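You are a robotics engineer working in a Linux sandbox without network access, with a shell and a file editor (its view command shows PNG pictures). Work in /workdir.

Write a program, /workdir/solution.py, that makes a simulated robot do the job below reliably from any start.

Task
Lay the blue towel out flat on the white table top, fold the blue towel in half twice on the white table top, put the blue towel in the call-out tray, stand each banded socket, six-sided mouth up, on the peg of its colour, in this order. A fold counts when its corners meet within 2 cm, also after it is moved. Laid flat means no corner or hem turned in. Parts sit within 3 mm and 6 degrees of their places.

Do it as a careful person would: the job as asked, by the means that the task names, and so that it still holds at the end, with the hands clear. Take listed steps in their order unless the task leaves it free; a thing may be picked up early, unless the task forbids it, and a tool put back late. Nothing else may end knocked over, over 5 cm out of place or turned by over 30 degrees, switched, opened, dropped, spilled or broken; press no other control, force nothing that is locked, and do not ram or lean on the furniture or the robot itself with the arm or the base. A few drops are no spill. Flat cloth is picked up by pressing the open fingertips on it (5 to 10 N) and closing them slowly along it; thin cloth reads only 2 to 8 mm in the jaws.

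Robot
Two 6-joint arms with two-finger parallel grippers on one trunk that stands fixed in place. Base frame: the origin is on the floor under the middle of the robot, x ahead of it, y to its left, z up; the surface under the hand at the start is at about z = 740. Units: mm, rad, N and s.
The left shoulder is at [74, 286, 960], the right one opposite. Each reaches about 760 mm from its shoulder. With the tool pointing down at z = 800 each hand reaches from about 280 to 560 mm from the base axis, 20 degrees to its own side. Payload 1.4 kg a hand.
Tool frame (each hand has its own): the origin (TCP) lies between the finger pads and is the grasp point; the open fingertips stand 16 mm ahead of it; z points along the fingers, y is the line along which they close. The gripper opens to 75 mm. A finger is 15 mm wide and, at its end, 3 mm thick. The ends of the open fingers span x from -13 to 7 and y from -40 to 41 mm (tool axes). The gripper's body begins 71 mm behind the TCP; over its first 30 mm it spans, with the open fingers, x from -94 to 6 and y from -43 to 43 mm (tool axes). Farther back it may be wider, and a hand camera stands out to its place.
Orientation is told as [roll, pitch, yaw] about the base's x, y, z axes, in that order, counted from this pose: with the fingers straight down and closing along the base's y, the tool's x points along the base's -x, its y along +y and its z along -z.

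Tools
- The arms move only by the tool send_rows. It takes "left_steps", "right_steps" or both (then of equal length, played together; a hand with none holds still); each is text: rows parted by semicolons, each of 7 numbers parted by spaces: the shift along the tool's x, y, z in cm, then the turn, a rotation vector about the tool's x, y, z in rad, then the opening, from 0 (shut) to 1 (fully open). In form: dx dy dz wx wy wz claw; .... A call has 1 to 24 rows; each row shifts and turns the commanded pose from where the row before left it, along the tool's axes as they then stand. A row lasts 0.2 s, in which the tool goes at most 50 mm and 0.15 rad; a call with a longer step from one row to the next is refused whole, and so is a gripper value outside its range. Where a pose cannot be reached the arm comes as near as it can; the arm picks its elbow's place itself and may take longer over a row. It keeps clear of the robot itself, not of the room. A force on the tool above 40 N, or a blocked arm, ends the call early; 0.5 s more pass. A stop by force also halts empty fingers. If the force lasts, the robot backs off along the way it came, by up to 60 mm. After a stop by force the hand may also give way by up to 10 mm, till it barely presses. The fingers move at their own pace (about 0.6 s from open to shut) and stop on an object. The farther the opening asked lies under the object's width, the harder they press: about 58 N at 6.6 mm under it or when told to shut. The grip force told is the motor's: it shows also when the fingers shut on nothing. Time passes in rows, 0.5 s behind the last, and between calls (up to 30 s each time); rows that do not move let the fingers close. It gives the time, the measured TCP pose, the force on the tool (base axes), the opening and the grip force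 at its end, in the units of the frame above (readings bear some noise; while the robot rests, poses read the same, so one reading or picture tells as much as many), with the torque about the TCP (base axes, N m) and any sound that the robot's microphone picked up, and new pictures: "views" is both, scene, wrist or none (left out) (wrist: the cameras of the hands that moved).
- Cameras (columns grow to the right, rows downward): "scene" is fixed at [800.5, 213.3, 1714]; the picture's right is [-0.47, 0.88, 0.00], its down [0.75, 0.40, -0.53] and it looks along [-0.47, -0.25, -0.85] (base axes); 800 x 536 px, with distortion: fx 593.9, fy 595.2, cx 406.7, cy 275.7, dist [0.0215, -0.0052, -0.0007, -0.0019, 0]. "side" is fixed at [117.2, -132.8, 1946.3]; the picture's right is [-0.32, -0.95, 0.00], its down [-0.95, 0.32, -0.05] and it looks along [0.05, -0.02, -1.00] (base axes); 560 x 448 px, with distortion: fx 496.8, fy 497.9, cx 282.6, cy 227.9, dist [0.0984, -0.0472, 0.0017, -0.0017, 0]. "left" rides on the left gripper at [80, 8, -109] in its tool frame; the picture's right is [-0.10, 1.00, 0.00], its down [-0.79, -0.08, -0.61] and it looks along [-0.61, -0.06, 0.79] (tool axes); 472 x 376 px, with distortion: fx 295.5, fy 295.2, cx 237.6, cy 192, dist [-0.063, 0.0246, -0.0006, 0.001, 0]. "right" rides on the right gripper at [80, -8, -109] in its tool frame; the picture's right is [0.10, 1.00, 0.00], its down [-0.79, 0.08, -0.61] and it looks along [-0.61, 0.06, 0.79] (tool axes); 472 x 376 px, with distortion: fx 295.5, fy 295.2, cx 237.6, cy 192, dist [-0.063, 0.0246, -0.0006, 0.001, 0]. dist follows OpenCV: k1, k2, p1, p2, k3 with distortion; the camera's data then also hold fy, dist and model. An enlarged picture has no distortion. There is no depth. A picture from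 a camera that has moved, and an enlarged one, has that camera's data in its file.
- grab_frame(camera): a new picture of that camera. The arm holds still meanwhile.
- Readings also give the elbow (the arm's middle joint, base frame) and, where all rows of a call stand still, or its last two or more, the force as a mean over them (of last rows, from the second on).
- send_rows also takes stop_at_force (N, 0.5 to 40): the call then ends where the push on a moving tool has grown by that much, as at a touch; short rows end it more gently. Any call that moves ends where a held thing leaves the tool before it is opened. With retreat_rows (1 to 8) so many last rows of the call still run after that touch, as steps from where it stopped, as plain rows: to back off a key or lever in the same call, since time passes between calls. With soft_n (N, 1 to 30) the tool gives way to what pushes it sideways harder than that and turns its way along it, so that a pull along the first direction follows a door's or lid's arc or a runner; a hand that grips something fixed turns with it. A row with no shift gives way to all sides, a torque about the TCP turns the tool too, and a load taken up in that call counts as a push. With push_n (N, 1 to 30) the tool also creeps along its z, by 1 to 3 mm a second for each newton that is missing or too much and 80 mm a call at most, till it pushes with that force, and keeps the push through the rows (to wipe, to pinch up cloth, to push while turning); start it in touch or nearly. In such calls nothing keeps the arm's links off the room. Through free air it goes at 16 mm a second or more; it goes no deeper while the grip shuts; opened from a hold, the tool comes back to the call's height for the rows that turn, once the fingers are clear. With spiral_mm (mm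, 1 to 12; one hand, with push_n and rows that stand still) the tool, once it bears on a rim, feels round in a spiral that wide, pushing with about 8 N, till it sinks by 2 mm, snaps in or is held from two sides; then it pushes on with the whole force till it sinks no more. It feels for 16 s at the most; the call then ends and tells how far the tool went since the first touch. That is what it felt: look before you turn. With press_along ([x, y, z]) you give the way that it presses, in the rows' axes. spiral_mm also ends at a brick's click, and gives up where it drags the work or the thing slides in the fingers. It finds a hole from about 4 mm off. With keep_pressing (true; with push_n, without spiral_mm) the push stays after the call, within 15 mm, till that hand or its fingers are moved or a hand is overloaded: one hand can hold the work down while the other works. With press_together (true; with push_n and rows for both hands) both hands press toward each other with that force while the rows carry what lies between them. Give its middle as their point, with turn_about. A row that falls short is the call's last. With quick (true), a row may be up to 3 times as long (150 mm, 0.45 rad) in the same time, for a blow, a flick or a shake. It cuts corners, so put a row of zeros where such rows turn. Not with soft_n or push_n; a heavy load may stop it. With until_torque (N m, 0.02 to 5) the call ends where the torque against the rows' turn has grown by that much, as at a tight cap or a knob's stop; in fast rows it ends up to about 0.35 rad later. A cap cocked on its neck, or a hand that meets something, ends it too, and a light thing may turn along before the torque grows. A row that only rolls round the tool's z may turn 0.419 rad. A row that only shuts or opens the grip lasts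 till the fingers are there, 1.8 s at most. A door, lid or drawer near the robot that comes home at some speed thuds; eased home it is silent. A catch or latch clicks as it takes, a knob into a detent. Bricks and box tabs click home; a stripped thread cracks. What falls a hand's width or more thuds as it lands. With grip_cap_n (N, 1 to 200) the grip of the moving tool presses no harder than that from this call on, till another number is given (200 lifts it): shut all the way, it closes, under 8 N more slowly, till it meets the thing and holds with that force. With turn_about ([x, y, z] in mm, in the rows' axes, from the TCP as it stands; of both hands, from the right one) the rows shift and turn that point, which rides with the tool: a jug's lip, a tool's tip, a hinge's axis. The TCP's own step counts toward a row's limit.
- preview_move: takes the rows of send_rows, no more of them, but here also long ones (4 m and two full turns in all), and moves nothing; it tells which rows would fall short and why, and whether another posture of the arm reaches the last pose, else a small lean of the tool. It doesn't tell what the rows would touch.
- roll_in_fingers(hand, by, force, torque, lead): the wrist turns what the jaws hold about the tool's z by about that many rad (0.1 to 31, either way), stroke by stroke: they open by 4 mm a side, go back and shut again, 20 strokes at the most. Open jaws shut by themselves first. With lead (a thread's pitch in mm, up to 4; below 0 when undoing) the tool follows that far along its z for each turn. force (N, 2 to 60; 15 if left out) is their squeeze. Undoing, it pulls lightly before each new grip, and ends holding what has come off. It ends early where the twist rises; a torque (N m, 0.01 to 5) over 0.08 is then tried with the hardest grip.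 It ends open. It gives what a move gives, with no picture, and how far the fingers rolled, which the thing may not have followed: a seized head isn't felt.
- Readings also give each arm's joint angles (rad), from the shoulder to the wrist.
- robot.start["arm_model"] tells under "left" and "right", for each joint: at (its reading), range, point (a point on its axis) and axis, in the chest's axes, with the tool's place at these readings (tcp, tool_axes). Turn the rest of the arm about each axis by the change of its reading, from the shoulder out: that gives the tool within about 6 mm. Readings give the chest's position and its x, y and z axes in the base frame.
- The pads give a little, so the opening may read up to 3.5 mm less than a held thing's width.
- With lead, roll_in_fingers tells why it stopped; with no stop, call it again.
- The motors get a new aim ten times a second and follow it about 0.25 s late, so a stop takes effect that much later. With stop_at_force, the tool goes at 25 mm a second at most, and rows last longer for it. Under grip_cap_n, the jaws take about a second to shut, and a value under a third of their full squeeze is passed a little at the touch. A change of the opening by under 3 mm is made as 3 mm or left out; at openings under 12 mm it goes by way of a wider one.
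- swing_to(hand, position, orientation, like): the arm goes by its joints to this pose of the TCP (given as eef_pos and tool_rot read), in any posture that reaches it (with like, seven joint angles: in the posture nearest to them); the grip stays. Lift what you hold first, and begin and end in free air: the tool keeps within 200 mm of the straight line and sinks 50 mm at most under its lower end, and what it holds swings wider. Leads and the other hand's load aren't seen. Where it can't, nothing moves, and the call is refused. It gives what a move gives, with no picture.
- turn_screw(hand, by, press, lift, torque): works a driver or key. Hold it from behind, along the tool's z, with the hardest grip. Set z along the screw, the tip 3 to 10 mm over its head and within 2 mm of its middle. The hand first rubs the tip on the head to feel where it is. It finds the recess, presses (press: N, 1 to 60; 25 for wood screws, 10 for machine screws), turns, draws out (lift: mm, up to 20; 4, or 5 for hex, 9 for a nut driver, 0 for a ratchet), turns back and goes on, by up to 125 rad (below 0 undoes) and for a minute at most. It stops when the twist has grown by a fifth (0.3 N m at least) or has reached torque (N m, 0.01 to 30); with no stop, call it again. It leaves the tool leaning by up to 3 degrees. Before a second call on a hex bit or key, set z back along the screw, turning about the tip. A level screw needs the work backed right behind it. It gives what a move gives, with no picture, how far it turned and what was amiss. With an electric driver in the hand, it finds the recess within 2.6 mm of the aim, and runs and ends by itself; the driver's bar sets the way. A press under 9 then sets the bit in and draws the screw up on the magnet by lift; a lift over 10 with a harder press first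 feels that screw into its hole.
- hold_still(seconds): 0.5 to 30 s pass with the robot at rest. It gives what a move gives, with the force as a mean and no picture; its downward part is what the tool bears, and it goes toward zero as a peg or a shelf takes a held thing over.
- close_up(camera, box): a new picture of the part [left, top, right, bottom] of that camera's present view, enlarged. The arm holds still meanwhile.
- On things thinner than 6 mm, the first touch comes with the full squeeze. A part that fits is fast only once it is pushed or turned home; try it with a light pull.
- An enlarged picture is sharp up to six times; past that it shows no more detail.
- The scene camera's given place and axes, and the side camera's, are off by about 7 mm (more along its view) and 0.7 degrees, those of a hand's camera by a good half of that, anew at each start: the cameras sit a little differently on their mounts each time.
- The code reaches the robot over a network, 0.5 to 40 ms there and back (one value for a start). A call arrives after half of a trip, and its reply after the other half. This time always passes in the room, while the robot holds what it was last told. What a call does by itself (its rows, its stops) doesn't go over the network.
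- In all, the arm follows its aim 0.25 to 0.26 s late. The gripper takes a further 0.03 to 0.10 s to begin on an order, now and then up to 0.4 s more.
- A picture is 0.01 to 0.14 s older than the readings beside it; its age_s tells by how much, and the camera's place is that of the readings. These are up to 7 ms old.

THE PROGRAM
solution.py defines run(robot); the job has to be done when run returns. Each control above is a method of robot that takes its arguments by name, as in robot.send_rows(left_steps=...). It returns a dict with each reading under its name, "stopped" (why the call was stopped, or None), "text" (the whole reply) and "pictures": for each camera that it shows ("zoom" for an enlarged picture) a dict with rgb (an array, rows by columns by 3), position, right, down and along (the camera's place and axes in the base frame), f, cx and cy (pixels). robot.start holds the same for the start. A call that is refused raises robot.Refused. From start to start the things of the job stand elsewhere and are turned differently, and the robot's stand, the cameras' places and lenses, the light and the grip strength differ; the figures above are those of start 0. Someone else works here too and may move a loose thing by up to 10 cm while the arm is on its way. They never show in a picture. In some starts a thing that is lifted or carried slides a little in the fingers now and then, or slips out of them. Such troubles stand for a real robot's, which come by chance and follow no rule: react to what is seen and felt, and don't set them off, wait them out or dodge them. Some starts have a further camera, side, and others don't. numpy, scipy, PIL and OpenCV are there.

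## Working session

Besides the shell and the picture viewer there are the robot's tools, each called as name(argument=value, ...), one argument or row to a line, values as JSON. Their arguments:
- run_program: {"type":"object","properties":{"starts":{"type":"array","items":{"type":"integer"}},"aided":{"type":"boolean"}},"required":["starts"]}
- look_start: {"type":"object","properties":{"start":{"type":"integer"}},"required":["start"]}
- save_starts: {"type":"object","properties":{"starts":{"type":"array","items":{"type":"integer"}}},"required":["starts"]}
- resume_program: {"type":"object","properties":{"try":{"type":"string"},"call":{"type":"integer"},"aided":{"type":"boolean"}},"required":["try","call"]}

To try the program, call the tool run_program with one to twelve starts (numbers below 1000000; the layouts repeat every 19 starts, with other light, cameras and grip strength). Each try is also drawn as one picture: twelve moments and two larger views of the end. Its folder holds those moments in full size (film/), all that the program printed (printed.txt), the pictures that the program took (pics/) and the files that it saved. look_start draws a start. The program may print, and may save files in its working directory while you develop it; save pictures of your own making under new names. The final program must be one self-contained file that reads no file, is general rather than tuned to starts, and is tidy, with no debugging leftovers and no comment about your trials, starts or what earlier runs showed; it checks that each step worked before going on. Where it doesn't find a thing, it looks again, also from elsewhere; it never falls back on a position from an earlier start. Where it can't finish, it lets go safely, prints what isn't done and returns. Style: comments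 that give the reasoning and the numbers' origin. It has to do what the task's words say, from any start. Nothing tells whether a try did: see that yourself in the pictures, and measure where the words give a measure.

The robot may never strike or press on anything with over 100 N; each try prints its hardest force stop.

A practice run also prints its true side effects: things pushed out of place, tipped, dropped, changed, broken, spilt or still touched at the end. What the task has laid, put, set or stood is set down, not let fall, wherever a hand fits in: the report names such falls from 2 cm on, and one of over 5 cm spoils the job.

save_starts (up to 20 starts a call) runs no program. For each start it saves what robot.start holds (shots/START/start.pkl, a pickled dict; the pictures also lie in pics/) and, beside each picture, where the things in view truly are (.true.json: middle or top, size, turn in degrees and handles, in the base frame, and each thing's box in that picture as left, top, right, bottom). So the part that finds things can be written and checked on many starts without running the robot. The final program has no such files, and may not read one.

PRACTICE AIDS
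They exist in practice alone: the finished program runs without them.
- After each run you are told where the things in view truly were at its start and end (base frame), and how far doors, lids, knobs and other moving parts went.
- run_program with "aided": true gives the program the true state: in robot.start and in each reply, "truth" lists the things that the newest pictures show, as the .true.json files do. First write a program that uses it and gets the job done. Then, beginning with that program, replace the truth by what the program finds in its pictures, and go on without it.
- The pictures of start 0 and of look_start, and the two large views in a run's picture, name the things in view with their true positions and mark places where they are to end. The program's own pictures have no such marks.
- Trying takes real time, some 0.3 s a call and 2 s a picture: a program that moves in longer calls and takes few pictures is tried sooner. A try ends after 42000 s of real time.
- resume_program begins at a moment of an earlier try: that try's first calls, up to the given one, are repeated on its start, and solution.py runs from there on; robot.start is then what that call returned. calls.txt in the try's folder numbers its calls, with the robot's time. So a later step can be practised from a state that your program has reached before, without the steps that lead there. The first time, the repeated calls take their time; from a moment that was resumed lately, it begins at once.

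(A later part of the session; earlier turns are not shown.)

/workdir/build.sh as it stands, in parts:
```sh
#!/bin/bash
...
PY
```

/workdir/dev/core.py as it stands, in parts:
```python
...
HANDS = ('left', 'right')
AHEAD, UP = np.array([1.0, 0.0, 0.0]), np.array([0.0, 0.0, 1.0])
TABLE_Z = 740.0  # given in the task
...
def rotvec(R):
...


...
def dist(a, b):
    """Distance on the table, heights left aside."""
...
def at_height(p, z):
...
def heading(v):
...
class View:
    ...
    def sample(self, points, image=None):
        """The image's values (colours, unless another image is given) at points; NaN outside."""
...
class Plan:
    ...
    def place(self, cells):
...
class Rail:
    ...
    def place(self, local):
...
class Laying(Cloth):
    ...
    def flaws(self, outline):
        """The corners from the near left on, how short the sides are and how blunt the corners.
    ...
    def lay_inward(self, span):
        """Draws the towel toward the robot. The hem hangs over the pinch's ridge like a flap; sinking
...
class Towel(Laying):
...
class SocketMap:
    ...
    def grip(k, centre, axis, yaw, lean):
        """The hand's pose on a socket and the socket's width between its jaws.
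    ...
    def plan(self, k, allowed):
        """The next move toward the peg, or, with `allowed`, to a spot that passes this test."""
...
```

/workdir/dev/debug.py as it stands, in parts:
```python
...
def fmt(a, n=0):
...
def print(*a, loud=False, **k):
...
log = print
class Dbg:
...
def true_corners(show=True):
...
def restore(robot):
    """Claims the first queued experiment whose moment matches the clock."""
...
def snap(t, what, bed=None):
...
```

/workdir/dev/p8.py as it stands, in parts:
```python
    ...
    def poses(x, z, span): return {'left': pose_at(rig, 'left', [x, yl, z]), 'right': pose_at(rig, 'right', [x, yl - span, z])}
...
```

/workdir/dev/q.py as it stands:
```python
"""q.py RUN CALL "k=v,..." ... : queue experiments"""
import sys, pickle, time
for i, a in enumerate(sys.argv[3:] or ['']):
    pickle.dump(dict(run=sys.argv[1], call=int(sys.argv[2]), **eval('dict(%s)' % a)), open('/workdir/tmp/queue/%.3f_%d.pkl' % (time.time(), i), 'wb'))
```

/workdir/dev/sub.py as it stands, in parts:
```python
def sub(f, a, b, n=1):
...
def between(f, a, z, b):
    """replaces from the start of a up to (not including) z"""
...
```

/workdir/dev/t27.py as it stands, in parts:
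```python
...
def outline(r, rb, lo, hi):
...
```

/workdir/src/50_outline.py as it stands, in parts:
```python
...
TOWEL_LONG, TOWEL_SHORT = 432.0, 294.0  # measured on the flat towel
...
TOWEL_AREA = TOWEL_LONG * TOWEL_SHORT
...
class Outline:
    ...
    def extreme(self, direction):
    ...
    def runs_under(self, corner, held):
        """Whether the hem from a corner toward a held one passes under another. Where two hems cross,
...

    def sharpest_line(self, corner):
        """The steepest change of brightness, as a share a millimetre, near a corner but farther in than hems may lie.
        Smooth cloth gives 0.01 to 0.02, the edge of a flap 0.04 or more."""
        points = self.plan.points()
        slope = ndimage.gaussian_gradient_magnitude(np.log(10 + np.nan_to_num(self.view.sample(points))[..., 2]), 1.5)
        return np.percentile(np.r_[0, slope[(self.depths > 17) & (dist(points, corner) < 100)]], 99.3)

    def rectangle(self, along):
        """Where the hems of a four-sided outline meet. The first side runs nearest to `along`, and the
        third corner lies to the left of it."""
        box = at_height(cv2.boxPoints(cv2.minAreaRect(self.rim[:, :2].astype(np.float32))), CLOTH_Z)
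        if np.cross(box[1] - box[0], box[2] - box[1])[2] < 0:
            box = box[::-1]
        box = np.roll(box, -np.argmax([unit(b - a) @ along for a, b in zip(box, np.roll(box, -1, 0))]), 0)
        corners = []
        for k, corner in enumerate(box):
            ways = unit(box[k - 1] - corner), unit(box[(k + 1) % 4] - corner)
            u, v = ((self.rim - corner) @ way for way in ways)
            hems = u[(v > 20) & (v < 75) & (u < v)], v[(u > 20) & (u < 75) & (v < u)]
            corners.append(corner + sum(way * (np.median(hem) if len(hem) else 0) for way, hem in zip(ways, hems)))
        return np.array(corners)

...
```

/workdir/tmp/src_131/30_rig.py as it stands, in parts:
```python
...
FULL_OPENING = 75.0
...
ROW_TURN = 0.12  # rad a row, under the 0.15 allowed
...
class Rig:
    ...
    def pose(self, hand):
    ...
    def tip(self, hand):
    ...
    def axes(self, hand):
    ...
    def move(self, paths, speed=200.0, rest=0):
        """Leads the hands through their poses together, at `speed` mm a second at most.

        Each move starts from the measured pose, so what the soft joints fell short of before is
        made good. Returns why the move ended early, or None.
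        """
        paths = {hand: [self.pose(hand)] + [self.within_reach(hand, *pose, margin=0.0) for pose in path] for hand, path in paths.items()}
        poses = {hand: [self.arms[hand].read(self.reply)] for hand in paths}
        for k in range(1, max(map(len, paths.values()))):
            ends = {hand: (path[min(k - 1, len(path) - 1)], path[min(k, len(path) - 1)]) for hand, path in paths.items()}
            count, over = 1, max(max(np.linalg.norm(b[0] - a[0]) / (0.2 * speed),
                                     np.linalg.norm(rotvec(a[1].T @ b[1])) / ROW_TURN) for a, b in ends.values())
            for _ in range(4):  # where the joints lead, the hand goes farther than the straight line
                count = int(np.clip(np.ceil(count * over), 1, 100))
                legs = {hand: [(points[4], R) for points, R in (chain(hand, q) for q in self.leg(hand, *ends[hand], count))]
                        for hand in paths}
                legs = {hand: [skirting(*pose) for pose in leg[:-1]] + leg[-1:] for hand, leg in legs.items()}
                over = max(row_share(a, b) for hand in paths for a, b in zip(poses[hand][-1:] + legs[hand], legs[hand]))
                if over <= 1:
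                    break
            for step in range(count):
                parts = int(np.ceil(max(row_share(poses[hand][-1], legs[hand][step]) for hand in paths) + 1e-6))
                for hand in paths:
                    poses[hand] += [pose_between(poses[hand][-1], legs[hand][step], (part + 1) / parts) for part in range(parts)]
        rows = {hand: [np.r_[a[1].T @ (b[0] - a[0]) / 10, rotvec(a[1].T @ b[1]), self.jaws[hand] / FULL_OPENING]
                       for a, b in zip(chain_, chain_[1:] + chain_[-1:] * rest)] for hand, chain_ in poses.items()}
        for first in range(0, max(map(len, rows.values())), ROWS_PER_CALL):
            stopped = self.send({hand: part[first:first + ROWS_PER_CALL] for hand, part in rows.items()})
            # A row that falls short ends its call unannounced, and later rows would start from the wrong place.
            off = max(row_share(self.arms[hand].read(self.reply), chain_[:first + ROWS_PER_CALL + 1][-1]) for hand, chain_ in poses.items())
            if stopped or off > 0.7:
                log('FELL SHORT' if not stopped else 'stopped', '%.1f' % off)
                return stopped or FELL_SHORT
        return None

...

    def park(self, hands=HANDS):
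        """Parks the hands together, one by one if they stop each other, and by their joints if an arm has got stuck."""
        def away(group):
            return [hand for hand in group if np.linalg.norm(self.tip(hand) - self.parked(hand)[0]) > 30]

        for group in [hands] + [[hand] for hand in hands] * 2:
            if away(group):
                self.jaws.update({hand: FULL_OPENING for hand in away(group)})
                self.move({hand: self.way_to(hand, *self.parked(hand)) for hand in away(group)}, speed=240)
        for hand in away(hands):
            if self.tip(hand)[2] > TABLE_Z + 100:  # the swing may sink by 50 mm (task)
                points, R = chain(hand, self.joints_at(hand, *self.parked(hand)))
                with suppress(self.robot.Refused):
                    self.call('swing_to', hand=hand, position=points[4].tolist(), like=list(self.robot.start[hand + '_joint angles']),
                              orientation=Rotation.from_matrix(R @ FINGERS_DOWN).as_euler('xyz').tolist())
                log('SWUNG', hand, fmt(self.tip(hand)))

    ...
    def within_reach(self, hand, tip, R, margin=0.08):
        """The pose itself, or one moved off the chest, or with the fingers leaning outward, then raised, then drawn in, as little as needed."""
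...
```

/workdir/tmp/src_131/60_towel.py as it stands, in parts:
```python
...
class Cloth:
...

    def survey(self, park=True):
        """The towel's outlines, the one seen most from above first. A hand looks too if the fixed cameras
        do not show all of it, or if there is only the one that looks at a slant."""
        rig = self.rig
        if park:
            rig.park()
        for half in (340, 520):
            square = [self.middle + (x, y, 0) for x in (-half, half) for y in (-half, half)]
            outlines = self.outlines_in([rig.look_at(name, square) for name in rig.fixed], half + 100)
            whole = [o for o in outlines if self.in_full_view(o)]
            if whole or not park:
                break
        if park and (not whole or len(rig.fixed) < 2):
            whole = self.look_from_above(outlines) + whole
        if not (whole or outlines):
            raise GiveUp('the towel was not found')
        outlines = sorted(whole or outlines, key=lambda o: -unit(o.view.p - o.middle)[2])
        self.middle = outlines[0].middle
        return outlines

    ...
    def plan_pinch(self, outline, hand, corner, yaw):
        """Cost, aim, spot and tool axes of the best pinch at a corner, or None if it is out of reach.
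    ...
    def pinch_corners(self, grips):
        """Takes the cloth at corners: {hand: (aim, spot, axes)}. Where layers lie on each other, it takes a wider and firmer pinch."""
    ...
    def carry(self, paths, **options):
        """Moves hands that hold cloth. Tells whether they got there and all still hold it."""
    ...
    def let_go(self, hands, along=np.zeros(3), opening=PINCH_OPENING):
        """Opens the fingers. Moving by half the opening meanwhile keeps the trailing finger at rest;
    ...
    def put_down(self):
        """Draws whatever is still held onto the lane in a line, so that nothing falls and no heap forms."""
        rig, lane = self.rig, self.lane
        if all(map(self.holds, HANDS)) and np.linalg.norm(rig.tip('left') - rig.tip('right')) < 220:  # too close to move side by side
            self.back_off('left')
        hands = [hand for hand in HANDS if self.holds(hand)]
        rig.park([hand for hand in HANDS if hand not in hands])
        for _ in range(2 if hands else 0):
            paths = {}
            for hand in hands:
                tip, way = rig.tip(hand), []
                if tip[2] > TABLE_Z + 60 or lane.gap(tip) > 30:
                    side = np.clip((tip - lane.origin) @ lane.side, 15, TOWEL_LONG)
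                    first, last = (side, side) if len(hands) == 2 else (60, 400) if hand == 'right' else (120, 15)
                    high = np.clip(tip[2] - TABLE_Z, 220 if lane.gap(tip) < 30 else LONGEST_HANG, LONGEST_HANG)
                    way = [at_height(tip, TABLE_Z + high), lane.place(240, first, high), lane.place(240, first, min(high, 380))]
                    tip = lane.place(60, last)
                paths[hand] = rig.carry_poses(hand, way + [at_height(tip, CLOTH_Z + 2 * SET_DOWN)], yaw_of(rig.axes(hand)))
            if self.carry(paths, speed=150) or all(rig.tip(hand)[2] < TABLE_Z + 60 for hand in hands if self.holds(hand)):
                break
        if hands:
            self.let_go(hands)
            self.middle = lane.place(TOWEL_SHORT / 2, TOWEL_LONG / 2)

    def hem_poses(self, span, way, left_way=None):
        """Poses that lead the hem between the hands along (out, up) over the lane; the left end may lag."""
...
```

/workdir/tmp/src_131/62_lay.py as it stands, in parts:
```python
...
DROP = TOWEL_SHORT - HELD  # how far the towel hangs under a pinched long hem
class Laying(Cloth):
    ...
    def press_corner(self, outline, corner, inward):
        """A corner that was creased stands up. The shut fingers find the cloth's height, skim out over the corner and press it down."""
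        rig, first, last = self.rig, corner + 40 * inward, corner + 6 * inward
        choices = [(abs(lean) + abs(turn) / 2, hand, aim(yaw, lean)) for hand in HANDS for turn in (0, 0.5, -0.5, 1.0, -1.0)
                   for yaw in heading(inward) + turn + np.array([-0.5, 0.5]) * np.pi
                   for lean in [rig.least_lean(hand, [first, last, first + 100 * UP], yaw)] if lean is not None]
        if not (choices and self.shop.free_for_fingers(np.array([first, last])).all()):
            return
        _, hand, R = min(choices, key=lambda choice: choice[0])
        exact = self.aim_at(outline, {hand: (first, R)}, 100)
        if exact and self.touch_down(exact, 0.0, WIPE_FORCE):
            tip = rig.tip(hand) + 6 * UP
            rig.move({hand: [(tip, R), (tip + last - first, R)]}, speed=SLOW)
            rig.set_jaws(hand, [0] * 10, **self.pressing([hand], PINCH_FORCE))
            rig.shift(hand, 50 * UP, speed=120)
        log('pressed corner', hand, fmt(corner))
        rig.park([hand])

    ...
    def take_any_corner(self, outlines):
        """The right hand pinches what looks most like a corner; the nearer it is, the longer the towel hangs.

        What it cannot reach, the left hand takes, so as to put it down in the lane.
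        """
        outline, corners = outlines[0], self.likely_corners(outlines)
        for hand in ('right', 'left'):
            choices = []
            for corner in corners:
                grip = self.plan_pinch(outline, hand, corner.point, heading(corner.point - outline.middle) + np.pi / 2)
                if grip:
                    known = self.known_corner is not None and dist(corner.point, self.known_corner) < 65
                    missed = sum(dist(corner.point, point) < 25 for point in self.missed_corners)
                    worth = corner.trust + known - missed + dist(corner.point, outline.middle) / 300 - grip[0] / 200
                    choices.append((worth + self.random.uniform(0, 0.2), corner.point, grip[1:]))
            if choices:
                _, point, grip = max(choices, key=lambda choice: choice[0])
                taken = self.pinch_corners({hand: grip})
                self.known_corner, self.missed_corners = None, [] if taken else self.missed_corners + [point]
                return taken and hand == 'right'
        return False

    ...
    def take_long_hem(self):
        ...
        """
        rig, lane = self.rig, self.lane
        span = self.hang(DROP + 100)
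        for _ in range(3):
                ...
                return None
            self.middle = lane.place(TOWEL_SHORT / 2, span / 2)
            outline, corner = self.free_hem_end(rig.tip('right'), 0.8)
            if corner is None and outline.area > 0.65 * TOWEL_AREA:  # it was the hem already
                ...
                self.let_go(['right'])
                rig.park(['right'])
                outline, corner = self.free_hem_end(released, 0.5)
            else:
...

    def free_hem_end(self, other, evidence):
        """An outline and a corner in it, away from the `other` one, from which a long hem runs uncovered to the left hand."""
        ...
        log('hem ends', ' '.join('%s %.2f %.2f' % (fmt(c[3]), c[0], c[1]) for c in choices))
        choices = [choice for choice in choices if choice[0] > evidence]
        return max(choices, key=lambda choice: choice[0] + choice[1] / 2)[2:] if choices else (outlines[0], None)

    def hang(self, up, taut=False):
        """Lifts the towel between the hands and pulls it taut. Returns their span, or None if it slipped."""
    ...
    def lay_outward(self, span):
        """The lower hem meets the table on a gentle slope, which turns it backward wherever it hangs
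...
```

```bash
cd /workdir/dev && python3 - <<'EOF'
from sub import *
# 1. hem end
sub('62_lay.py', "self.free_hem_end(rig.tip('right'), 0.8)", "self.free_hem_end(rig.tip('right'))")
sub('62_lay.py', "self.free_hem_end(released, 0.5)", "self.free_hem_end(released)")
sub('62_lay.py', "def free_hem_end(self, other, evidence):", "def free_hem_end(self, other):")
sub('62_lay.py', "choices = [choice for choice in choices if choice[0] > evidence]", "choices = [choice for choice in choices if choice[0] > 0.5 and not choice[2].runs_under(choice[3], held)]")
# 2. corner choice
between('50_outline.py', "    def sharpest_line(self, corner):", "    def rectangle(", '''    def sharpest_line(self, place, reach=100, inset=17, percent=99.3):
        """The steepest change of brightness, as a share a millimetre, near a place but farther in than hems may lie.
        Smooth cloth gives 0.01 to 0.02, the edge of a flap 0.04 or more."""
        points = self.plan.points()
        slope = ndimage.gaussian_gradient_magnitude(np.log(10 + np.nan_to_num(self.view.sample(points))[..., 2]), 1.5)
        return np.percentile(np.r_[0, slope[(self.depths > inset) & (dist(points, place) < reach)]], percent)

''')
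sub('62_lay.py', """                    worth = corner.trust + known - missed + dist(corner.point, outline.middle) / 300 - grip[0] / 200
""", """                    rough = min(outline.sharpest_line(grip[2], reach=45, inset=7, percent=97), 0.05)
                    worth = corner.trust + 0.3 * known - missed - 12 * rough + dist(corner.point, outline.middle) / 600 - grip[0] / 200
""")
sub('62_lay.py', '''        """The right hand pinches what looks most like a corner; the nearer it is, the longer the towel hangs.

        What it cannot reach,''', '''        """The right hand pinches what looks most like a corner; the nearer it is, the longer the towel hangs.
        Smooth cloth is preferred, as a pinch through folds keeps the towel bunched.

        What it cannot reach,''')
# 3. snag
sub('60_towel.py', '''    def survey(self, park=True):''', '''    def park(self, hands=HANDS):
        """A hem can catch on a fingertip and would then be dragged along. So hands that come from the cloth
        first rise straight up, till the towel's own weight strips it off."""
        rig = self.rig
        low = [hand for hand in hands if rig.tip(hand)[2] < TABLE_Z + 120]
        if low:
            rig.jaws.update({hand: FULL_OPENING for hand in low})
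            rig.move({hand: [rig.within_reach(hand, at_height(rig.tip(hand), TABLE_Z + up), rig.axes(hand)) for up in (150, 250, 340)]
                      for hand in low}, speed=240)
        rig.park(hands)

    def survey(self, park=True):''')
sub('60_towel.py', "        if park:\n            rig.park()\n", "        if park:\n            self.park()\n")
sub('60_towel.py', "        rig.park([hand for hand in HANDS if hand not in hands])", "        self.park([hand for hand in HANDS if hand not in hands])")
sub('62_lay.py', "        log('pressed corner', hand, fmt(corner))\n        rig.park([hand])", "        log('pressed corner', hand, fmt(corner))\n        self.park([hand])")
sub('62_lay.py', "                rig.park(['right'])", "                self.park(['right'])")
# 4. quick rows
sub('30_rig.py', '''        paths = {hand: [self.pose(hand)] + [self.within''', '''        pace = 3 if speed > 250 else 1  # quick rows may be three times as long (task)
        paths = {hand: [self.pose(hand)] + [self.within''')
sub('30_rig.py', "np.linalg.norm(rotvec(a[1].T @ b[1])) / ROW_TURN) for a, b in ends.values())", "np.linalg.norm(rotvec(a[1].T @ b[1])) / (pace * ROW_TURN)) for a, b in ends.values())")
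sub('30_rig.py', "zip(poses[hand][-1:] + legs[hand], legs[hand]))\n", "zip(poses[hand][-1:] + legs[hand], legs[hand])) / pace\n")
sub('30_rig.py', "for hand in paths) + 1e-6))", "for hand in paths) / pace + 1e-6))")
sub('30_rig.py', "for hand, part in rows.items()})\n            # A row", "for hand, part in rows.items()}, quick=pace > 1)\n            # A row")
EOF
cat > p48.py <<'EOF'
def quick_lay(self, span, way):
    last = min(self.lane.depth - 40, 290)
    if not self.carry(self.hem_poses(span, [(10, 310), way[0]]), speed=130): return False
    snap(self, 'ready')
    if not self.carry(self.hem_poses(span, way[1:] + [(last, 75)]), speed=600): return False
    snap(self, 'thrown')
    if not self.carry(self.hem_poses(span, [(last - 40, 20)]), speed=130): return False
    self.let_go(HANDS); self.middle = self.lane.place(TOWEL_SHORT / 2, span / 2); return True
@guarded
def run(robot):
    rig, shop, q = restore(robot); t = Towel(shop); lane = shop.lane
    A = np.array([lane.out, lane.side, UP]); loc = lambda p: fmt((p - lane.origin) @ A.T)
    if q.get('lift'): rig.move({hand: [(rig.tip(hand) + by, rig.axes(hand)) for by in (20 * UP, 60 * UP + 20 * lane.out)] for hand in HANDS}, speed=120)
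    for way in q['ways'] + [0]:
        o = t.survey()[0]; ends = [o.extreme(-lane.out + w * lane.side) for w in (-1, 1)]
        print('#%d' % Dbg.n, 'area %.2f' % (o.area / TOWEL_AREA), 'ends', loc(np.array(ends))[:], 'true', loc(true_corners(False)), loud=True)
        if way == 0: break
        grips = [t.plan_pinch(o, hand, end, heading(ends[1] - ends[0])) for hand, end in zip(HANDS, ends)]
        if not all(grips): print('no grips', loud=True); break
        span = t.pinch_corners({hand: grip[1:] for hand, grip in zip(HANDS, grips)}) and t.hang(DROP + 70, taut=abs(dist(*ends) - TOWEL_LONG) < 8)
        print('  span', span, 'hung at', Dbg.n, loc(true_corners(False)), loud=True)
        if not (span and (quick_lay(t, span, way) if way else t.lay_outward(span))): print('failed', loud=True); t.put_down()
EOF
cd .. && ./build.sh dev/p48.py && cd dev && python3 smoke.py && python3 q.py 131_start89 371 "lift=1, ways=[[(10,268),(90,254),(170,206),(230,146)]]*3"
```

```text
undefined ['a', 'b', 'k', 'way', 'x', 'xs', 'y', 'ys', 'z', 'zs']
attrs []
nothing queued
```

resume_program(
  try="131_start89",
  call=371,
  aided=true,
)

```text
start 89: the program crashed; ended at 777 s after 0 calls; force stops 0; side effects: blue towel is still touched; picture: runs/136_start89/film.png
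truly, at the start (base frame, mm): blue towel middle [362.0, -282.0, 760.0], its own corners [[497.0, -248.0, 755.0], [409.0, -260.0, 741.0], [243.0, -347.0, 742.0], [333.0, -198.0, 741.0]], 23% lying open; white table top top [304.0, -474.0, 740.0], turned 45.0 degrees; call-out tray top [678.0, -70.0, 744.0], turned -135.0 degrees; red banded socket middle [608.0, 201.0, 755.0], turned 121.0 degrees; blue banded socket middle [469.0, 46.0, 755.0], turned -42.0 degrees; green banded socket middle [338.0, -8.0, 755.0], turned -171.0 degrees; yellow banded socket middle [526.0, 123.0, 755.0], turned -68.0 degrees; purple banded socket middle [464.0, 126.0, 755.0], turned -116.0 degrees; orange banded socket middle [631.0, 239.0, 755.0], turned 50.0 degrees; white banded socket middle [596.0, 149.0, 755.0], turned -78.0 degrees; black banded socket middle [512.0, 65.0, 755.0], turned -125.0 degrees; pink banded socket middle [541.0, 192.0, 755.0], turned 120.0 degrees; call-out tray middle [654.0, -46.0, 754.0], turned -135.0 degrees
truly, at the end (base frame, mm): blue towel middle [322.0, -421.0, 742.0], its own corners [[225.0, -199.0, 741.0], [475.0, -221.0, 741.0], [443.0, -651.0, 741.0], [225.0, -625.0, 741.0]], 89% lying open; white table top top [304.0, -474.0, 740.0], turned 45.0 degrees; call-out tray top [678.0, -70.0, 744.0], turned -135.0 degrees; red banded socket middle [608.0, 201.0, 755.0], turned 121.0 degrees; blue banded socket middle [469.0, 46.0, 755.0], turned -42.0 degrees; green banded socket middle [338.0, -8.0, 755.0], turned -171.0 degrees; yellow banded socket middle [526.0, 123.0, 755.0], turned -68.0 degrees; purple banded socket middle [464.0, 126.0, 755.0], turned -116.0 degrees; orange banded socket middle [631.0, 239.0, 755.0], turned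 50.0 degrees; white banded socket middle [596.0, 149.0, 755.0], turned -78.0 degrees; black banded socket middle [512.0, 65.0, 755.0], turned -125.0 degrees; pink banded socket middle [541.0, 192.0, 755.0], turned 120.0 degrees; call-out tray middle [654.0, -46.0, 754.0], turned -135.0 degrees
nothing queued
```

```bash
cd /workdir/dev && python3 q.py 131_start89 371 "lift=1, ways=[[(10,268),(90,254),(170,206),(230,146)]]*3"
```

```text
(no output)
```

resume_program(
  try="131_start89",
  call=371,
  aided=true,
)

```text
start 89: the program ran to its end; ended at 959 s after 92 calls; force stops 0; side effects: none; picture: runs/137_start89/film.png
truly, at the start (base frame, mm): blue towel middle [362.0, -282.0, 760.0], its own corners [[497.0, -248.0, 755.0], [409.0, -260.0, 741.0], [243.0, -347.0, 742.0], [333.0, -198.0, 741.0]], 23% lying open; white table top top [304.0, -474.0, 740.0], turned 45.0 degrees; call-out tray top [678.0, -70.0, 744.0], turned -135.0 degrees; red banded socket middle [608.0, 201.0, 755.0], turned 121.0 degrees; blue banded socket middle [469.0, 46.0, 755.0], turned -42.0 degrees; green banded socket middle [338.0, -8.0, 755.0], turned -171.0 degrees; yellow banded socket middle [526.0, 123.0, 755.0], turned -68.0 degrees; purple banded socket middle [464.0, 126.0, 755.0], turned -116.0 degrees; orange banded socket middle [631.0, 239.0, 755.0], turned 50.0 degrees; white banded socket middle [596.0, 149.0, 755.0], turned -78.0 degrees; black banded socket middle [512.0, 65.0, 755.0], turned -125.0 degrees; pink banded socket middle [541.0, 192.0, 755.0], turned 120.0 degrees; call-out tray middle [654.0, -46.0, 754.0], turned -135.0 degrees
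truly, at the end (base frame, mm): blue towel middle [453.0, -395.0, 750.0], its own corners [[468.0, -192.0, 741.0], [478.0, -260.0, 741.0], [533.0, -589.0, 741.0], [379.0, -599.0, 746.0]], 38% lying open; white table top top [304.0, -474.0, 740.0], turned 45.0 degrees; call-out tray top [678.0, -70.0, 744.0], turned -135.0 degrees; red banded socket middle [608.0, 201.0, 755.0], turned 121.0 degrees; blue banded socket middle [469.0, 46.0, 755.0], turned -42.0 degrees; green banded socket middle [338.0, -8.0, 755.0], turned -171.0 degrees; yellow banded socket middle [526.0, 123.0, 755.0], turned -68.0 degrees; purple banded socket middle [464.0, 126.0, 755.0], turned -116.0 degrees; orange banded socket middle [631.0, 239.0, 755.0], turned 50.0 degrees; white banded socket middle [596.0, 149.0, 755.0], turned -78.0 degrees; black banded socket middle [512.0, 65.0, 755.0], turned -125.0 degrees; pink banded socket middle [541.0, 192.0, 755.0], turned 120.0 degrees; folded orange t-shirt middle [-190.0, -785.0, 769.0], turned -134.0 degrees; folded orange t-shirt middle [-174.0, -793.0, 749.0], turned -136.0 degrees
EXP {'run': '131_start89', 'call': 371, 'lift': 1, 'ways': [[(10, 268), (90, 254), (170, 206), (230, 146)], [(10, 268), (90, 254), (170, 206), (230, 146)], [(10, 268), (90, 254), (170, 206), (230, 146)]]}
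#377 area 0.73 ends [[18,-101,0],[-25,325,0]] true [[65,-79,4],[140,-94,-1],[214,325,-1],[7,318,0]]
  span 363.44875351469113 hung at 393 [[141,4,299],[125,74,208],[198,375,119],[141,379,304]]
#405 area 0.25 ends [[208,-9,0],[217,381,0]] true [[252,-21,14],[259,74,0],[306,380,-1],[267,385,2]]
  span 340.76131870964076 hung at 423 [[146,-10,212],[187,46,230],[161,396,196],[142,401,316]]
#435 area 0.31 ends [[205,-45,0],[239,392,0]] true [[289,-24,1],[347,27,-1],[261,377,-1],[251,378,12]]
  span 343.6838819861498 hung at 451 [[162,-15,194],[162,31,189],[233,371,134],[123,383,253]]
#463 area 0.36 ends [[210,-28,0],[190,386,0]] true [[274,-21,-1],[284,46,-1],[340,375,-1],[186,386,4]]
```

```bash
cd /workdir/dev && sed -n 1,45p ../runs/137_start89/log.txt | cut -c1-170; cat c2.py
```

```text
EXP {'run': '131_start89', 'call': 371, 'lift': 1, 'ways': [[(10, 268), (90, 254), (170, 206), (230, 146)], [(10, 268), (90, 254), (170, 206), (230, 146)], [(10, 268), (9
  #372 t778 r3 l [255,-212,801] F[-1,2,-2] o56.1 g0 | r [253,-615,801] F[-2,4,0] o56.1 g0 
  #373 t780 r8 l [254,-215,1077] F[0,-1,-1] o74.9 g0 | r [252,-613,1084] F[3,-5,4] o74.9 g0 
  #374 t785 r24 l [186,536,968] F[1,0,0] o74.9 g0 | r [-16,-614,971] F[0,0,2] o74.9 g0 
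  #375 t788 r8 l [-93,575,941] F[2,-4,-1] o74.9 g0 | r [-97,-575,937] F[-2,-3,1] o74.9 g0 
survey at 377 2
     towel [[260,-131,746],[335,-116,741],[409,-535,741],[202,-528,742]] 0.75 top 779.0 apart ['207', '433']
#377 area 0.73 ends [[18,-101,0],[-25,325,0]] true [[65,-79,4],[140,-94,-1],[214,325,-1],[7,318,0]]
  #378 t793 r24 l [323,182,886] F[1,1,1] o74.9 g0 
  #379 t796 r11 l [248,-111,806] F[0,0,1] o74.9 g0 
  #382 t800 r11 r [197,-514,805] F[1,0,1] o74.9 g0 
  #385 t802 r2 l [253,-160,786] F[-3,6,0] o47.9 g0 | r [201,-521,785] F[0,1,2] o47.9 g0 
  #386 t803 r3 l [251,-160,752] F[-2,4,1] o47.9 g0 | r [200,-523,754] F[0,-1,2] o47.9 g0 
  #387 t804 r1 l [253,-162,751] F[1,0,5] o47.9 g0 | r [200,-524,747] F[-1,1,2] o47.9 g0 
  #388 t806 r8 l [252,-163,749] F[-2,4,10] o47.9 g0 
  #389 t808 r8 r [199,-523,744] F[0,2,10] o47.9 g0 
  #390 t822 r11 l [255,-172,749] F[0,0,10] o3.6 g52 | r [198,-519,744] F[0,2,9] o3.3 g52 
  #391 t823 r2 l [254,-163,758] F[-1,4,0] o3.6 g52 | r [201,-522,762] F[0,-4,-2] o3.3 g52 
  #392 t826 r12 l [343,-228,1048] F[4,-8,3] o3.6 g52 | r [342,-585,1049] F[-4,5,-4] o3.3 g52 
span 363.44875351469113
     towel [[336,-214,1041],[320,-284,950],[393,-585,861],[336,-589,1046]] 0.26 top 1074.0 apart ['194', '416']
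  span 363.44875351469113 hung at 393 [[141,4,299],[125,74,208],[198,375,119],[141,379,304]]
  #394 t828 r8 l [206,-225,1010] F[3,-6,3] o3.6 g52 | r [205,-589,1011] F[1,-1,2] o3.3 g52 
SNAP ready 395     towel [[201,-208,1004],[162,-269,911],[252,-581,817],[199,-589,1007]] 0.23 top 1035.0 apart ['197', '420']
  #396 t829 r4 l [479,-225,815] F[-6,8,1] o3.6 g52 | r [478,-590,818] F[-9,7,0] o3.3 g52 
SNAP thrown 397     towel [[476,-208,812],[452,-290,741],[498,-591,741],[475,-590,816]] 0.22 top 840.0 apart ['110', '390']
  #398 t830 r3 l [451,-222,763] F[-1,0,2] o3.6 g52 | r [452,-587,760] F[7,-6,-1] o3.3 g52 
  #399 t832 r2 l [453,-223,770] F[-3,5,0] o47.9 g0 | r [453,-588,759] F[-3,2,0] o48.2 g0 
  #400 t833 r3 l [452,-221,818] F[5,-6,-1] o47.9 g0 | r [453,-586,806] F[1,-1,-3] o48.2 g0 
  #401 t835 r8 l [451,-225,1082] F[-5,8,-5] o74.9 g0 | r [451,-585,1083] F[0,1,-2] o74.9 g0 
  #402 t841 r24 l [227,577,965] F[2,4,2] o74.9 g0 | r [42,-647,972] F[0,-3,1] o74.9 g0 
  #403 t843 r9 l [-102,569,942] F[3,-5,-2] o74.9 g0 | r [-97,-576,938] F[1,1,1] o74.9 g0 
survey at 405 2
     towel [[447,-189,756],[454,-284,742],[501,-590,741],[462,-595,744]] 0.26 top 789.0 apart ['96', '406']
#405 area 0.25 ends [[208,-9,0],[217,381,0]] true [[252,-21,14],[259,74,0],[306,380,-1],[267,385,2]]
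  #406 t849 r24 l [398,-14,872] F[-3,4,1] o74.9 g0 
  #407 t851 r7 l [383,-202,803] F[3,-6,0] o74.9 g0 
  #410 t856 r16 r [443,-573,805] F[-1,1,2] o74.9 g0 
  #413 t858 r3 l [460,-234,801] F[0,2,-1] o47.9 g0 | r [448,-585,785] F[-6,6,1] o47.9 g0 
  #414 t859 r3 l [461,-232,765] F[3,-7,0] o47.9 g0 | r [447,-584,754] F[2,0,1] o47.9 g0 
  #415 t860 r1 l [463,-236,760] F[4,-11,-1] o47.9 g0 | r [448,-582,747] F[2,-3,1] o47.9 g0 
  #416 t862 r8 l [470,-245,754] F[-3,6,8] o47.9 g0 
  #417 t864 r8 r [448,-582,743] F[3,-4,9] o47.9 g0 
  #418 t873 r11 l [481,-257,752] F[0,-3,10] o2.6 g52 | r [452,-579,743] F[2,-3,10] o7.9 g21 
  #419 t874 r2 l [473,-247,757] F[2,-6,1] o2.6 g52 | r [449,-577,757] F[-1,1,-2] o7.3 g19 
"""c2.py cols size half RUN:n ... : crops round the towel"""
from off import *
cols, size, half = map(int, sys.argv[1:4]); out = []; cache = {}
for a in sys.argv[4:]:
    run, n = a.split(':'); V = cache.setdefault(run, None) or views(run); cache[run] = V; v = V[int(n)]
    b = blueness(v) > 0.2; lab, k = ndimage.label(b); c = v.d['corners']
    u = v.pixels(c.mean(0)) if c is not None else v.size / 2
    sizes = np.bincount(lab.ravel()); cand = [j for j in range(1, k + 1) if sizes[j] > 1500]
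    j = min(cand, key=lambda j: np.abs(np.argwhere(lab == j)[:, ::-1] - u).sum(1).min()); P = np.argwhere(lab == j)[:, ::-1]
    m = (P.min(0) + P.max(0)) / 2; h = np.ptp(P, axis=0).max() / 2 * half / 100; s = size / 2 / h
    im = cv2.warpAffine(v.rgb, np.array([[s, 0, size / 2 - s * m[0]], [0, s, size * .4 - s * m[1]]]), (size, int(size * .8)), flags=cv2.INTER_CUBIC)
    cv2.putText(im, a, (5, 15), 0, .5, (255, 255, 0), 1); out.append(im)
while len(out) % cols: out.append(out[0] * 0)
save('a.png', np.vstack([np.hstack(out[k:k + cols]) for k in range(0, len(out), cols)]))
```

```bash
cd /workdir/dev && python3 c2.py 3 400 125 137_start89:376 137_start89:377 137_start89:393 137_start89:395 137_start89:397 137_start89:404
```

```text
(no output)
```

View /workdir/tmp/a.png

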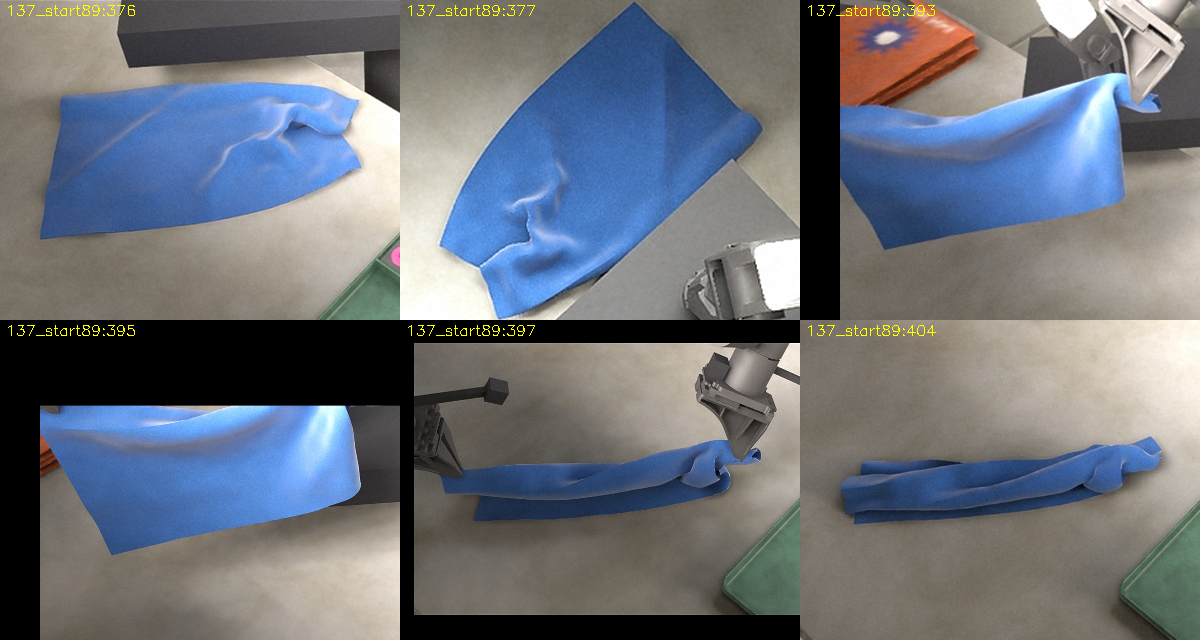

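```bash
cd /workdir/dev && python3 r6.py 131; for s in 57 60 66 81 83 89; do echo == $s; grep -B4 "^LAY outward [0-9]" ../runs/131_start$s/log.txt | grep "^  #" | tail -30 | awk '{printf "%s %s; ", $1, $2}'; echo; done; python3 lay4.py 131 57 60 81 83 89 | cut -c1-900
```

```text
40 d414 A3[1,-24]70,102(7,13) i2[14,22]103,103(1,10) i3[40,23]97,100(3,12) i2[38,46]97,102(3,8) i3[35,15]94,103(3,12)
42 d414 A1[-24,30]100,92(17,17) i0[13,31]99,116(15,20) i1[33,18]123,132(14,6) o0[17,28]107,109(4,28) i1[3,28]121,157(12,16) o0[48,33]105,135(1,14) i1[10,29]101,109(9,16)
47 d359 
50 d414 
57 d414 A3[-15,-18]157,166(4,5) i2[35,35]104,112(1,15) A1[-26,-3]76,100(14,4) i0[26,31]119,111(4,4)
60 d364 A3[-7,3]87,91(64,4) o2[40,9]115,93(2,4)
66 d359 A0[32,10]55,90(1,19) i1[12,4]147,135(18,4) o0[-6,19]117,127(1,16)
71 d414 A3[-1,-25]118,86(2,4) o2[1,-2]91,84(4,3)
72 d414 A1[-26,-0]81,117(15,3) i0[11,10]92,108(2,2)
81 d324 A3[12,12]112,137(16,47) A2[4,25]63,76(14,24) o3[39,1]99,119(18,17) o2[5,18]75,102(4,11)
83 d359 A3[48,-28]162,101(18,6) i2[9,16]122,112(2,14) i3[30,1]175,150(18,34) o2[25,16]155,137(15,18) A3[-19,-17]136,99(17,9) i2[25,31]240,123(1,18) o3[22,2]133,90(37,6)
89 d364 A1[30,5]130,118(1,5) i0[36,20]114,123(3,14) i1[0,12]140,154(9,16) o0[1,7]102,141(16,16) i1[11,48]132,162(6,7) o0[22,9]118,126(15,15)
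== 57
#148 t274; #149 t277; #202 t386; #203 t388; #646 t1212; #647 t1215; #716 t1339; #717 t1342; 
== 60
#116 t215; #117 t218; #142 t267; #143 t270; 
== 66
#242 t442; #243 t445; #299 t550; #300 t554; #367 t682; #368 t685; #393 t746; #394 t749; 
== 81
#115 t225; #116 t226; #170 t346; #171 t348; #327 t639; #328 t641; #353 t688; #354 t692; #379 t746; #380 t748; 
== 83
#251 t471; #252 t474; #306 t594; #307 t597; #379 t734; #380 t737; #406 t796; #407 t799; #552 t1076; #553 t1079; #605 t1188; #606 t1191; #629 t1240; #630 t1242; 
== 89
#116 t221; #117 t222; #169 t338; #170 t340; #220 t457; #221 t460; #244 t508; #245 t511; #304 t625; #305 t628; #330 t681; #331 t684; 
57: -20 Ao51 i97(BT -1,0,-1,21 2,2,5,2) o71 i99(gF 1,8,0,3 1,9,2,4) p99(gF 0,7,0,3 1,7,2,4) S1 S2 -27 AoX44 AoX30 AoX36 AoX52 AoX47 Ao69 i88(BF 3,29,3,23 13,1,5,3) w99(BT -2,2,5,5 13,0,5,1) o62
60: -19 Ao62 o69 i100(gF -1,0,3,4 0,2,2,3) S1 S2 S3
81: -16 Ao57 i64 o40 AoX26 Ao68 o70 o73 i99(gF 2,2,1,2 0,12,6,14) p100(gF 2,2,0,1 1,6,5,10) S1 S2 S3
83: -18 AoX34 AoX44 Ao61 i100(BT -1,4,4,0 16,2,12,4) o62 i89(gF 13,35,1,17 4,4,5,13) w91(gF 8,28,1,16 2,7,5,14) w91(gF 8,29,1,16 2,7,5,14) o48 o54 i95(gF 1,1,6,33 4,13,3,11) w95(gF 1,1,6,32 3,14,3,11) oX95(gF 1,1,7,32 3,13,3,11) oX95(gF 1,1,7,32 3,14,3,11) Ao63 i82 o53 o70 i88(BF 3,16,4,38 3,5,12,2) w88(BF 1,21,7,40 3,4,13,1)
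89: -22 Ao61 i99(BT -3,5,7,1 1,2,5,1) o59 i85(gF 1,53,-1,41 4,3,6,3) o54 o59 i85 o57 o63
```

```bash
cd /workdir/dev; grep -A12 "#221 " ../runs/131_start89/log.txt | cut -c1-150; cat > p48.py <<'EOF'
def quick_lay(self, span, way):
    last = min(self.lane.depth - 40, 290)
    if not self.carry(self.hem_poses(span, [(way[0][0], 310), way[0]]), speed=130): return False
    snap(self, 'ready')
    if not self.carry(self.hem_poses(span, way[1:] + [(last, 75)]), speed=720): return False
    snap(self, 'thrown')
    if not self.carry(self.hem_poses(span, [(last - 40, 20)]), speed=130): return False
    self.let_go(HANDS); self.middle = self.lane.place(TOWEL_SHORT / 2, span / 2); return True
@guarded
def run(robot):
    rig, shop, q = restore(robot); t = Towel(shop); lane = shop.lane
    A = np.array([lane.out, lane.side, UP]); loc = lambda p: fmt((p - lane.origin) @ A.T)
    span = q['span']
    if not (quick_lay(t, span, q['way']) if q['way'] else t.lay_outward(span)): print('failed', loud=True); t.put_down()
    o = t.survey()[0]; ends = [o.extreme(-lane.out + w * lane.side) for w in (-1, 1)]
    print('#%d' % Dbg.n, 'area %.2f' % (o.area / TOWEL_AREA), 'ends', loc(np.array(ends))[:], 'true', loc(true_corners(False)), loud=True)
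    if not q.get('inward'): return
    grips = [t.plan_pinch(o, hand, end, heading(ends[1] - ends[0])) for hand, end in zip(HANDS, ends)]
    if not all(grips): return print('no grips', loud=True)
    span = t.pinch_corners({hand: grip[1:] for hand, grip in zip(HANDS, grips)}) and t.hang(DROP + 70, taut=abs(dist(*ends) - TOWEL_LONG) < 8)
    print('  span', span, 'hung at', Dbg.n, loc(true_corners(False)), loud=True)
    t.lay_inward(span); o = t.survey()[0]
    print('#%d' % Dbg.n, 'area %.2f' % (o.area / TOWEL_AREA), [fmt(a) for a in t.flaws(o)[1:]], loud=True)
EOF
cd .. && ./build.sh dev/p48.py
```

```text
  #221 t460 r12 l [345,-225,1043] F[4,-9,4] o2.3 g20 | r [344,-602,1051] F[-4,6,-5] o2.3 g52 
span 378.5976649259861
     towel [[333,-193,979],[345,-205,830],[357,-636,854],[344,-620,997]] 0.16 top 1067.0 apart ['150', '461']
LAY outward 378.5976649259861
  #223 t466 r24 l [461,-226,784] F[-7,10,1] o2.3 g20 | r [461,-606,780] F[-8,7,1] o2.3 g52 
  #224 t466 r1 l [448,-228,766] F[-4,7,1] o2.3 g20 | r [448,-604,760] F[-6,5,1] o2.3 g52 
  #225 t468 r2 l [447,-227,772] F[-1,1,0] o48.2 g0 | r [447,-606,761] F[-4,3,0] o47.9 g0 
  #226 t469 r3 l [448,-229,825] F[5,-6,0] o48.2 g0 | r [446,-606,807] F[-4,4,-1] o47.9 g0 
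  #227 t475 r24 l [295,578,921] F[3,3,2] o74.9 g0 | r [65,-662,928] F[0,-6,0] o74.9 g0 
  #228 t478 r11 l [-102,572,946] F[3,-5,-2] o74.9 g0 | r [-97,-574,944] F[-1,-2,1] o74.9 g0 
survey at 230 2
     towel [[471,-191,743],[332,-197,750],[365,-622,741],[470,-615,745]] 0.55 top 777.0 apart ['139', '444']
flat? short by [0,145,-7,127] area 0.541 blunt [6,2,4,4] turn True
```

```bash
cd /workdir/dev && python3 q.py 131_start89 222 "span=378.6, inward=1, way=[(10,262),(100,190),(220,120)]" "span=378.6, way=[(120,290),(10,265),(100,190),(220,120)]" "span=378.6, way=[(10,245),(130,185),(250,120)]"
```

```text
(no output)
```

resume_program(
  try="131_start89",
  call=222,
  aided=true,
)

```text
start 89: the program ran to its end; ended at 539 s after 40 calls; force stops 0; side effects: none; picture: runs/138_start89/film.png
truly, at the start (base frame, mm): blue towel middle [362.0, -282.0, 760.0], its own corners [[497.0, -248.0, 755.0], [409.0, -260.0, 741.0], [243.0, -347.0, 742.0], [333.0, -198.0, 741.0]], 23% lying open; white table top top [304.0, -474.0, 740.0], turned 45.0 degrees; call-out tray top [678.0, -70.0, 744.0], turned -135.0 degrees; red banded socket middle [608.0, 201.0, 755.0], turned 121.0 degrees; blue banded socket middle [469.0, 46.0, 755.0], turned -42.0 degrees; green banded socket middle [338.0, -8.0, 755.0], turned -171.0 degrees; yellow banded socket middle [526.0, 123.0, 755.0], turned -68.0 degrees; purple banded socket middle [464.0, 126.0, 755.0], turned -116.0 degrees; orange banded socket middle [631.0, 239.0, 755.0], turned 50.0 degrees; white banded socket middle [596.0, 149.0, 755.0], turned -78.0 degrees; black banded socket middle [512.0, 65.0, 755.0], turned -125.0 degrees; pink banded socket middle [541.0, 192.0, 755.0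], turned 120.0 degrees; call-out tray middle [654.0, -46.0, 754.0], turned -135.0 degrees
truly, at the end (base frame, mm): blue towel middle [314.0, -385.0, 742.0], its own corners [[428.0, -152.0, 741.0], [183.0, -191.0, 745.0], [182.0, -614.0, 742.0], [475.0, -585.0, 744.0]], 93% lying open; white table top top [304.0, -474.0, 740.0], turned 45.0 degrees; call-out tray top [678.0, -70.0, 744.0], turned -135.0 degrees; red banded socket middle [608.0, 201.0, 755.0], turned 121.0 degrees; blue banded socket middle [469.0, 46.0, 755.0], turned -42.0 degrees; green banded socket middle [338.0, -8.0, 755.0], turned -171.0 degrees; yellow banded socket middle [526.0, 123.0, 755.0], turned -68.0 degrees; purple banded socket middle [464.0, 126.0, 755.0], turned -116.0 degrees; orange banded socket middle [631.0, 239.0, 755.0], turned 50.0 degrees; white banded socket middle [596.0, 149.0, 755.0], turned -78.0 degrees; black banded socket middle [512.0, 65.0, 755.0], turned -125.0 degrees; pink banded socket middle [541.0, 192.0, 755.0], turned 120.0 degrees; folded orange t-shirt middle [-190.0, -785.0, 769.0], turned -134.0 degrees; folded orange t-shirt middle [-174.0, -793.0, 749.0], turned -136.0 degrees
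EXP {'run': '131_start89', 'call': 222, 'span': 378.6, 'inward': 1, 'way': [(10, 262), (100, 190), (220, 120)]}
#234 area 0.51 ends [[161,-18,0],[155,409,0]] true [[286,-22,1],[158,-17,9],[154,413,2],[273,411,1]]
  span 378.5333036799478 hung at 250 [[133,-15,50],[120,17,277],[137,414,291],[174,415,70]]
#262 area 0.93 ['[10,4,1,43]', '[2,2,2,4]']
```

resume_program(
  try="131_start89",
  call=222,
  aided=true,
)

```text
start 89: the program ran to its end; ended at 476 s after 12 calls; force stops 0; side effects: none; picture: runs/139_start89/film.png
truly, at the start (base frame, mm): blue towel middle [362.0, -282.0, 760.0], its own corners [[497.0, -248.0, 755.0], [409.0, -260.0, 741.0], [243.0, -347.0, 742.0], [333.0, -198.0, 741.0]], 23% lying open; white table top top [304.0, -474.0, 740.0], turned 45.0 degrees; call-out tray top [678.0, -70.0, 744.0], turned -135.0 degrees; red banded socket middle [608.0, 201.0, 755.0], turned 121.0 degrees; blue banded socket middle [469.0, 46.0, 755.0], turned -42.0 degrees; green banded socket middle [338.0, -8.0, 755.0], turned -171.0 degrees; yellow banded socket middle [526.0, 123.0, 755.0], turned -68.0 degrees; purple banded socket middle [464.0, 126.0, 755.0], turned -116.0 degrees; orange banded socket middle [631.0, 239.0, 755.0], turned 50.0 degrees; white banded socket middle [596.0, 149.0, 755.0], turned -78.0 degrees; black banded socket middle [512.0, 65.0, 755.0], turned -125.0 degrees; pink banded socket middle [541.0, 192.0, 755.0], turned 120.0 degrees; call-out tray middle [654.0, -46.0, 754.0], turned -135.0 degrees
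truly, at the end (base frame, mm): blue towel middle [439.0, -408.0, 744.0], its own corners [[473.0, -187.0, 744.0], [352.0, -199.0, 751.0], [361.0, -627.0, 741.0], [468.0, -620.0, 745.0]], 52% lying open; white table top top [304.0, -474.0, 740.0], turned 45.0 degrees; call-out tray top [678.0, -70.0, 744.0], turned -135.0 degrees; red banded socket middle [608.0, 201.0, 755.0], turned 121.0 degrees; blue banded socket middle [469.0, 46.0, 755.0], turned -42.0 degrees; green banded socket middle [338.0, -8.0, 755.0], turned -171.0 degrees; yellow banded socket middle [526.0, 123.0, 755.0], turned -68.0 degrees; purple banded socket middle [464.0, 126.0, 755.0], turned -116.0 degrees; orange banded socket middle [631.0, 239.0, 755.0], turned 50.0 degrees; white banded socket middle [596.0, 149.0, 755.0], turned -78.0 degrees; black banded socket middle [512.0, 65.0, 755.0], turned -125.0 degrees; pink banded socket middle [541.0, 192.0, 755.0], turned 120.0 degrees; folded orange t-shirt middle [-190.0, -785.0, 769.0], turned -134.0 degrees; folded orange t-shirt middle [-174.0, -793.0, 749.0], turned -136.0 degrees
EXP {'run': '131_start89', 'call': 222, 'span': 378.6, 'way': [(120, 290), (10, 265), (100, 190), (220, 120)]}
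#234 area 0.51 ends [[159,-13,0],[169,409,0]] true [[279,-27,2],[158,-14,9],[168,414,-1],[275,407,3]]
```

resume_program(
  try="131_start89",
  call=222,
  aided=true,
)

```text
start 89: the program ran to its end; ended at 477 s after 12 calls; force stops 0; side effects: none; picture: runs/140_start89/film.png
truly, at the start (base frame, mm): blue towel middle [362.0, -282.0, 760.0], its own corners [[497.0, -248.0, 755.0], [409.0, -260.0, 741.0], [243.0, -347.0, 742.0], [333.0, -198.0, 741.0]], 23% lying open; white table top top [304.0, -474.0, 740.0], turned 45.0 degrees; call-out tray top [678.0, -70.0, 744.0], turned -135.0 degrees; red banded socket middle [608.0, 201.0, 755.0], turned 121.0 degrees; blue banded socket middle [469.0, 46.0, 755.0], turned -42.0 degrees; green banded socket middle [338.0, -8.0, 755.0], turned -171.0 degrees; yellow banded socket middle [526.0, 123.0, 755.0], turned -68.0 degrees; purple banded socket middle [464.0, 126.0, 755.0], turned -116.0 degrees; orange banded socket middle [631.0, 239.0, 755.0], turned 50.0 degrees; white banded socket middle [596.0, 149.0, 755.0], turned -78.0 degrees; black banded socket middle [512.0, 65.0, 755.0], turned -125.0 degrees; pink banded socket middle [541.0, 192.0, 755.0], turned 120.0 degrees; call-out tray middle [654.0, -46.0, 754.0], turned -135.0 degrees
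truly, at the end (base frame, mm): blue towel middle [440.0, -411.0, 744.0], its own corners [[463.0, -188.0, 743.0], [348.0, -207.0, 751.0], [366.0, -630.0, 741.0], [466.0, -624.0, 743.0]], 52% lying open; white table top top [304.0, -474.0, 740.0], turned 45.0 degrees; call-out tray top [678.0, -70.0, 744.0], turned -135.0 degrees; red banded socket middle [608.0, 201.0, 755.0], turned 121.0 degrees; blue banded socket middle [469.0, 46.0, 755.0], turned -42.0 degrees; green banded socket middle [338.0, -8.0, 755.0], turned -171.0 degrees; yellow banded socket middle [526.0, 123.0, 755.0], turned -68.0 degrees; purple banded socket middle [464.0, 126.0, 755.0], turned -116.0 degrees; orange banded socket middle [631.0, 239.0, 755.0], turned 50.0 degrees; white banded socket middle [596.0, 149.0, 755.0], turned -78.0 degrees; black banded socket middle [512.0, 65.0, 755.0], turned -125.0 degrees; pink banded socket middle [541.0, 192.0, 755.0], turned 120.0 degrees; folded orange t-shirt middle [-190.0, -785.0, 769.0], turned -134.0 degrees; folded orange t-shirt middle [-174.0, -793.0, 749.0], turned -136.0 degrees
EXP {'run': '131_start89', 'call': 222, 'span': 378.6, 'way': [(10, 245), (130, 185), (250, 120)]}
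#234 area 0.51 ends [[156,-6,0],[174,413,0]] true [[269,-25,1],[154,-6,9],[173,417,-1],[273,411,1]]
```

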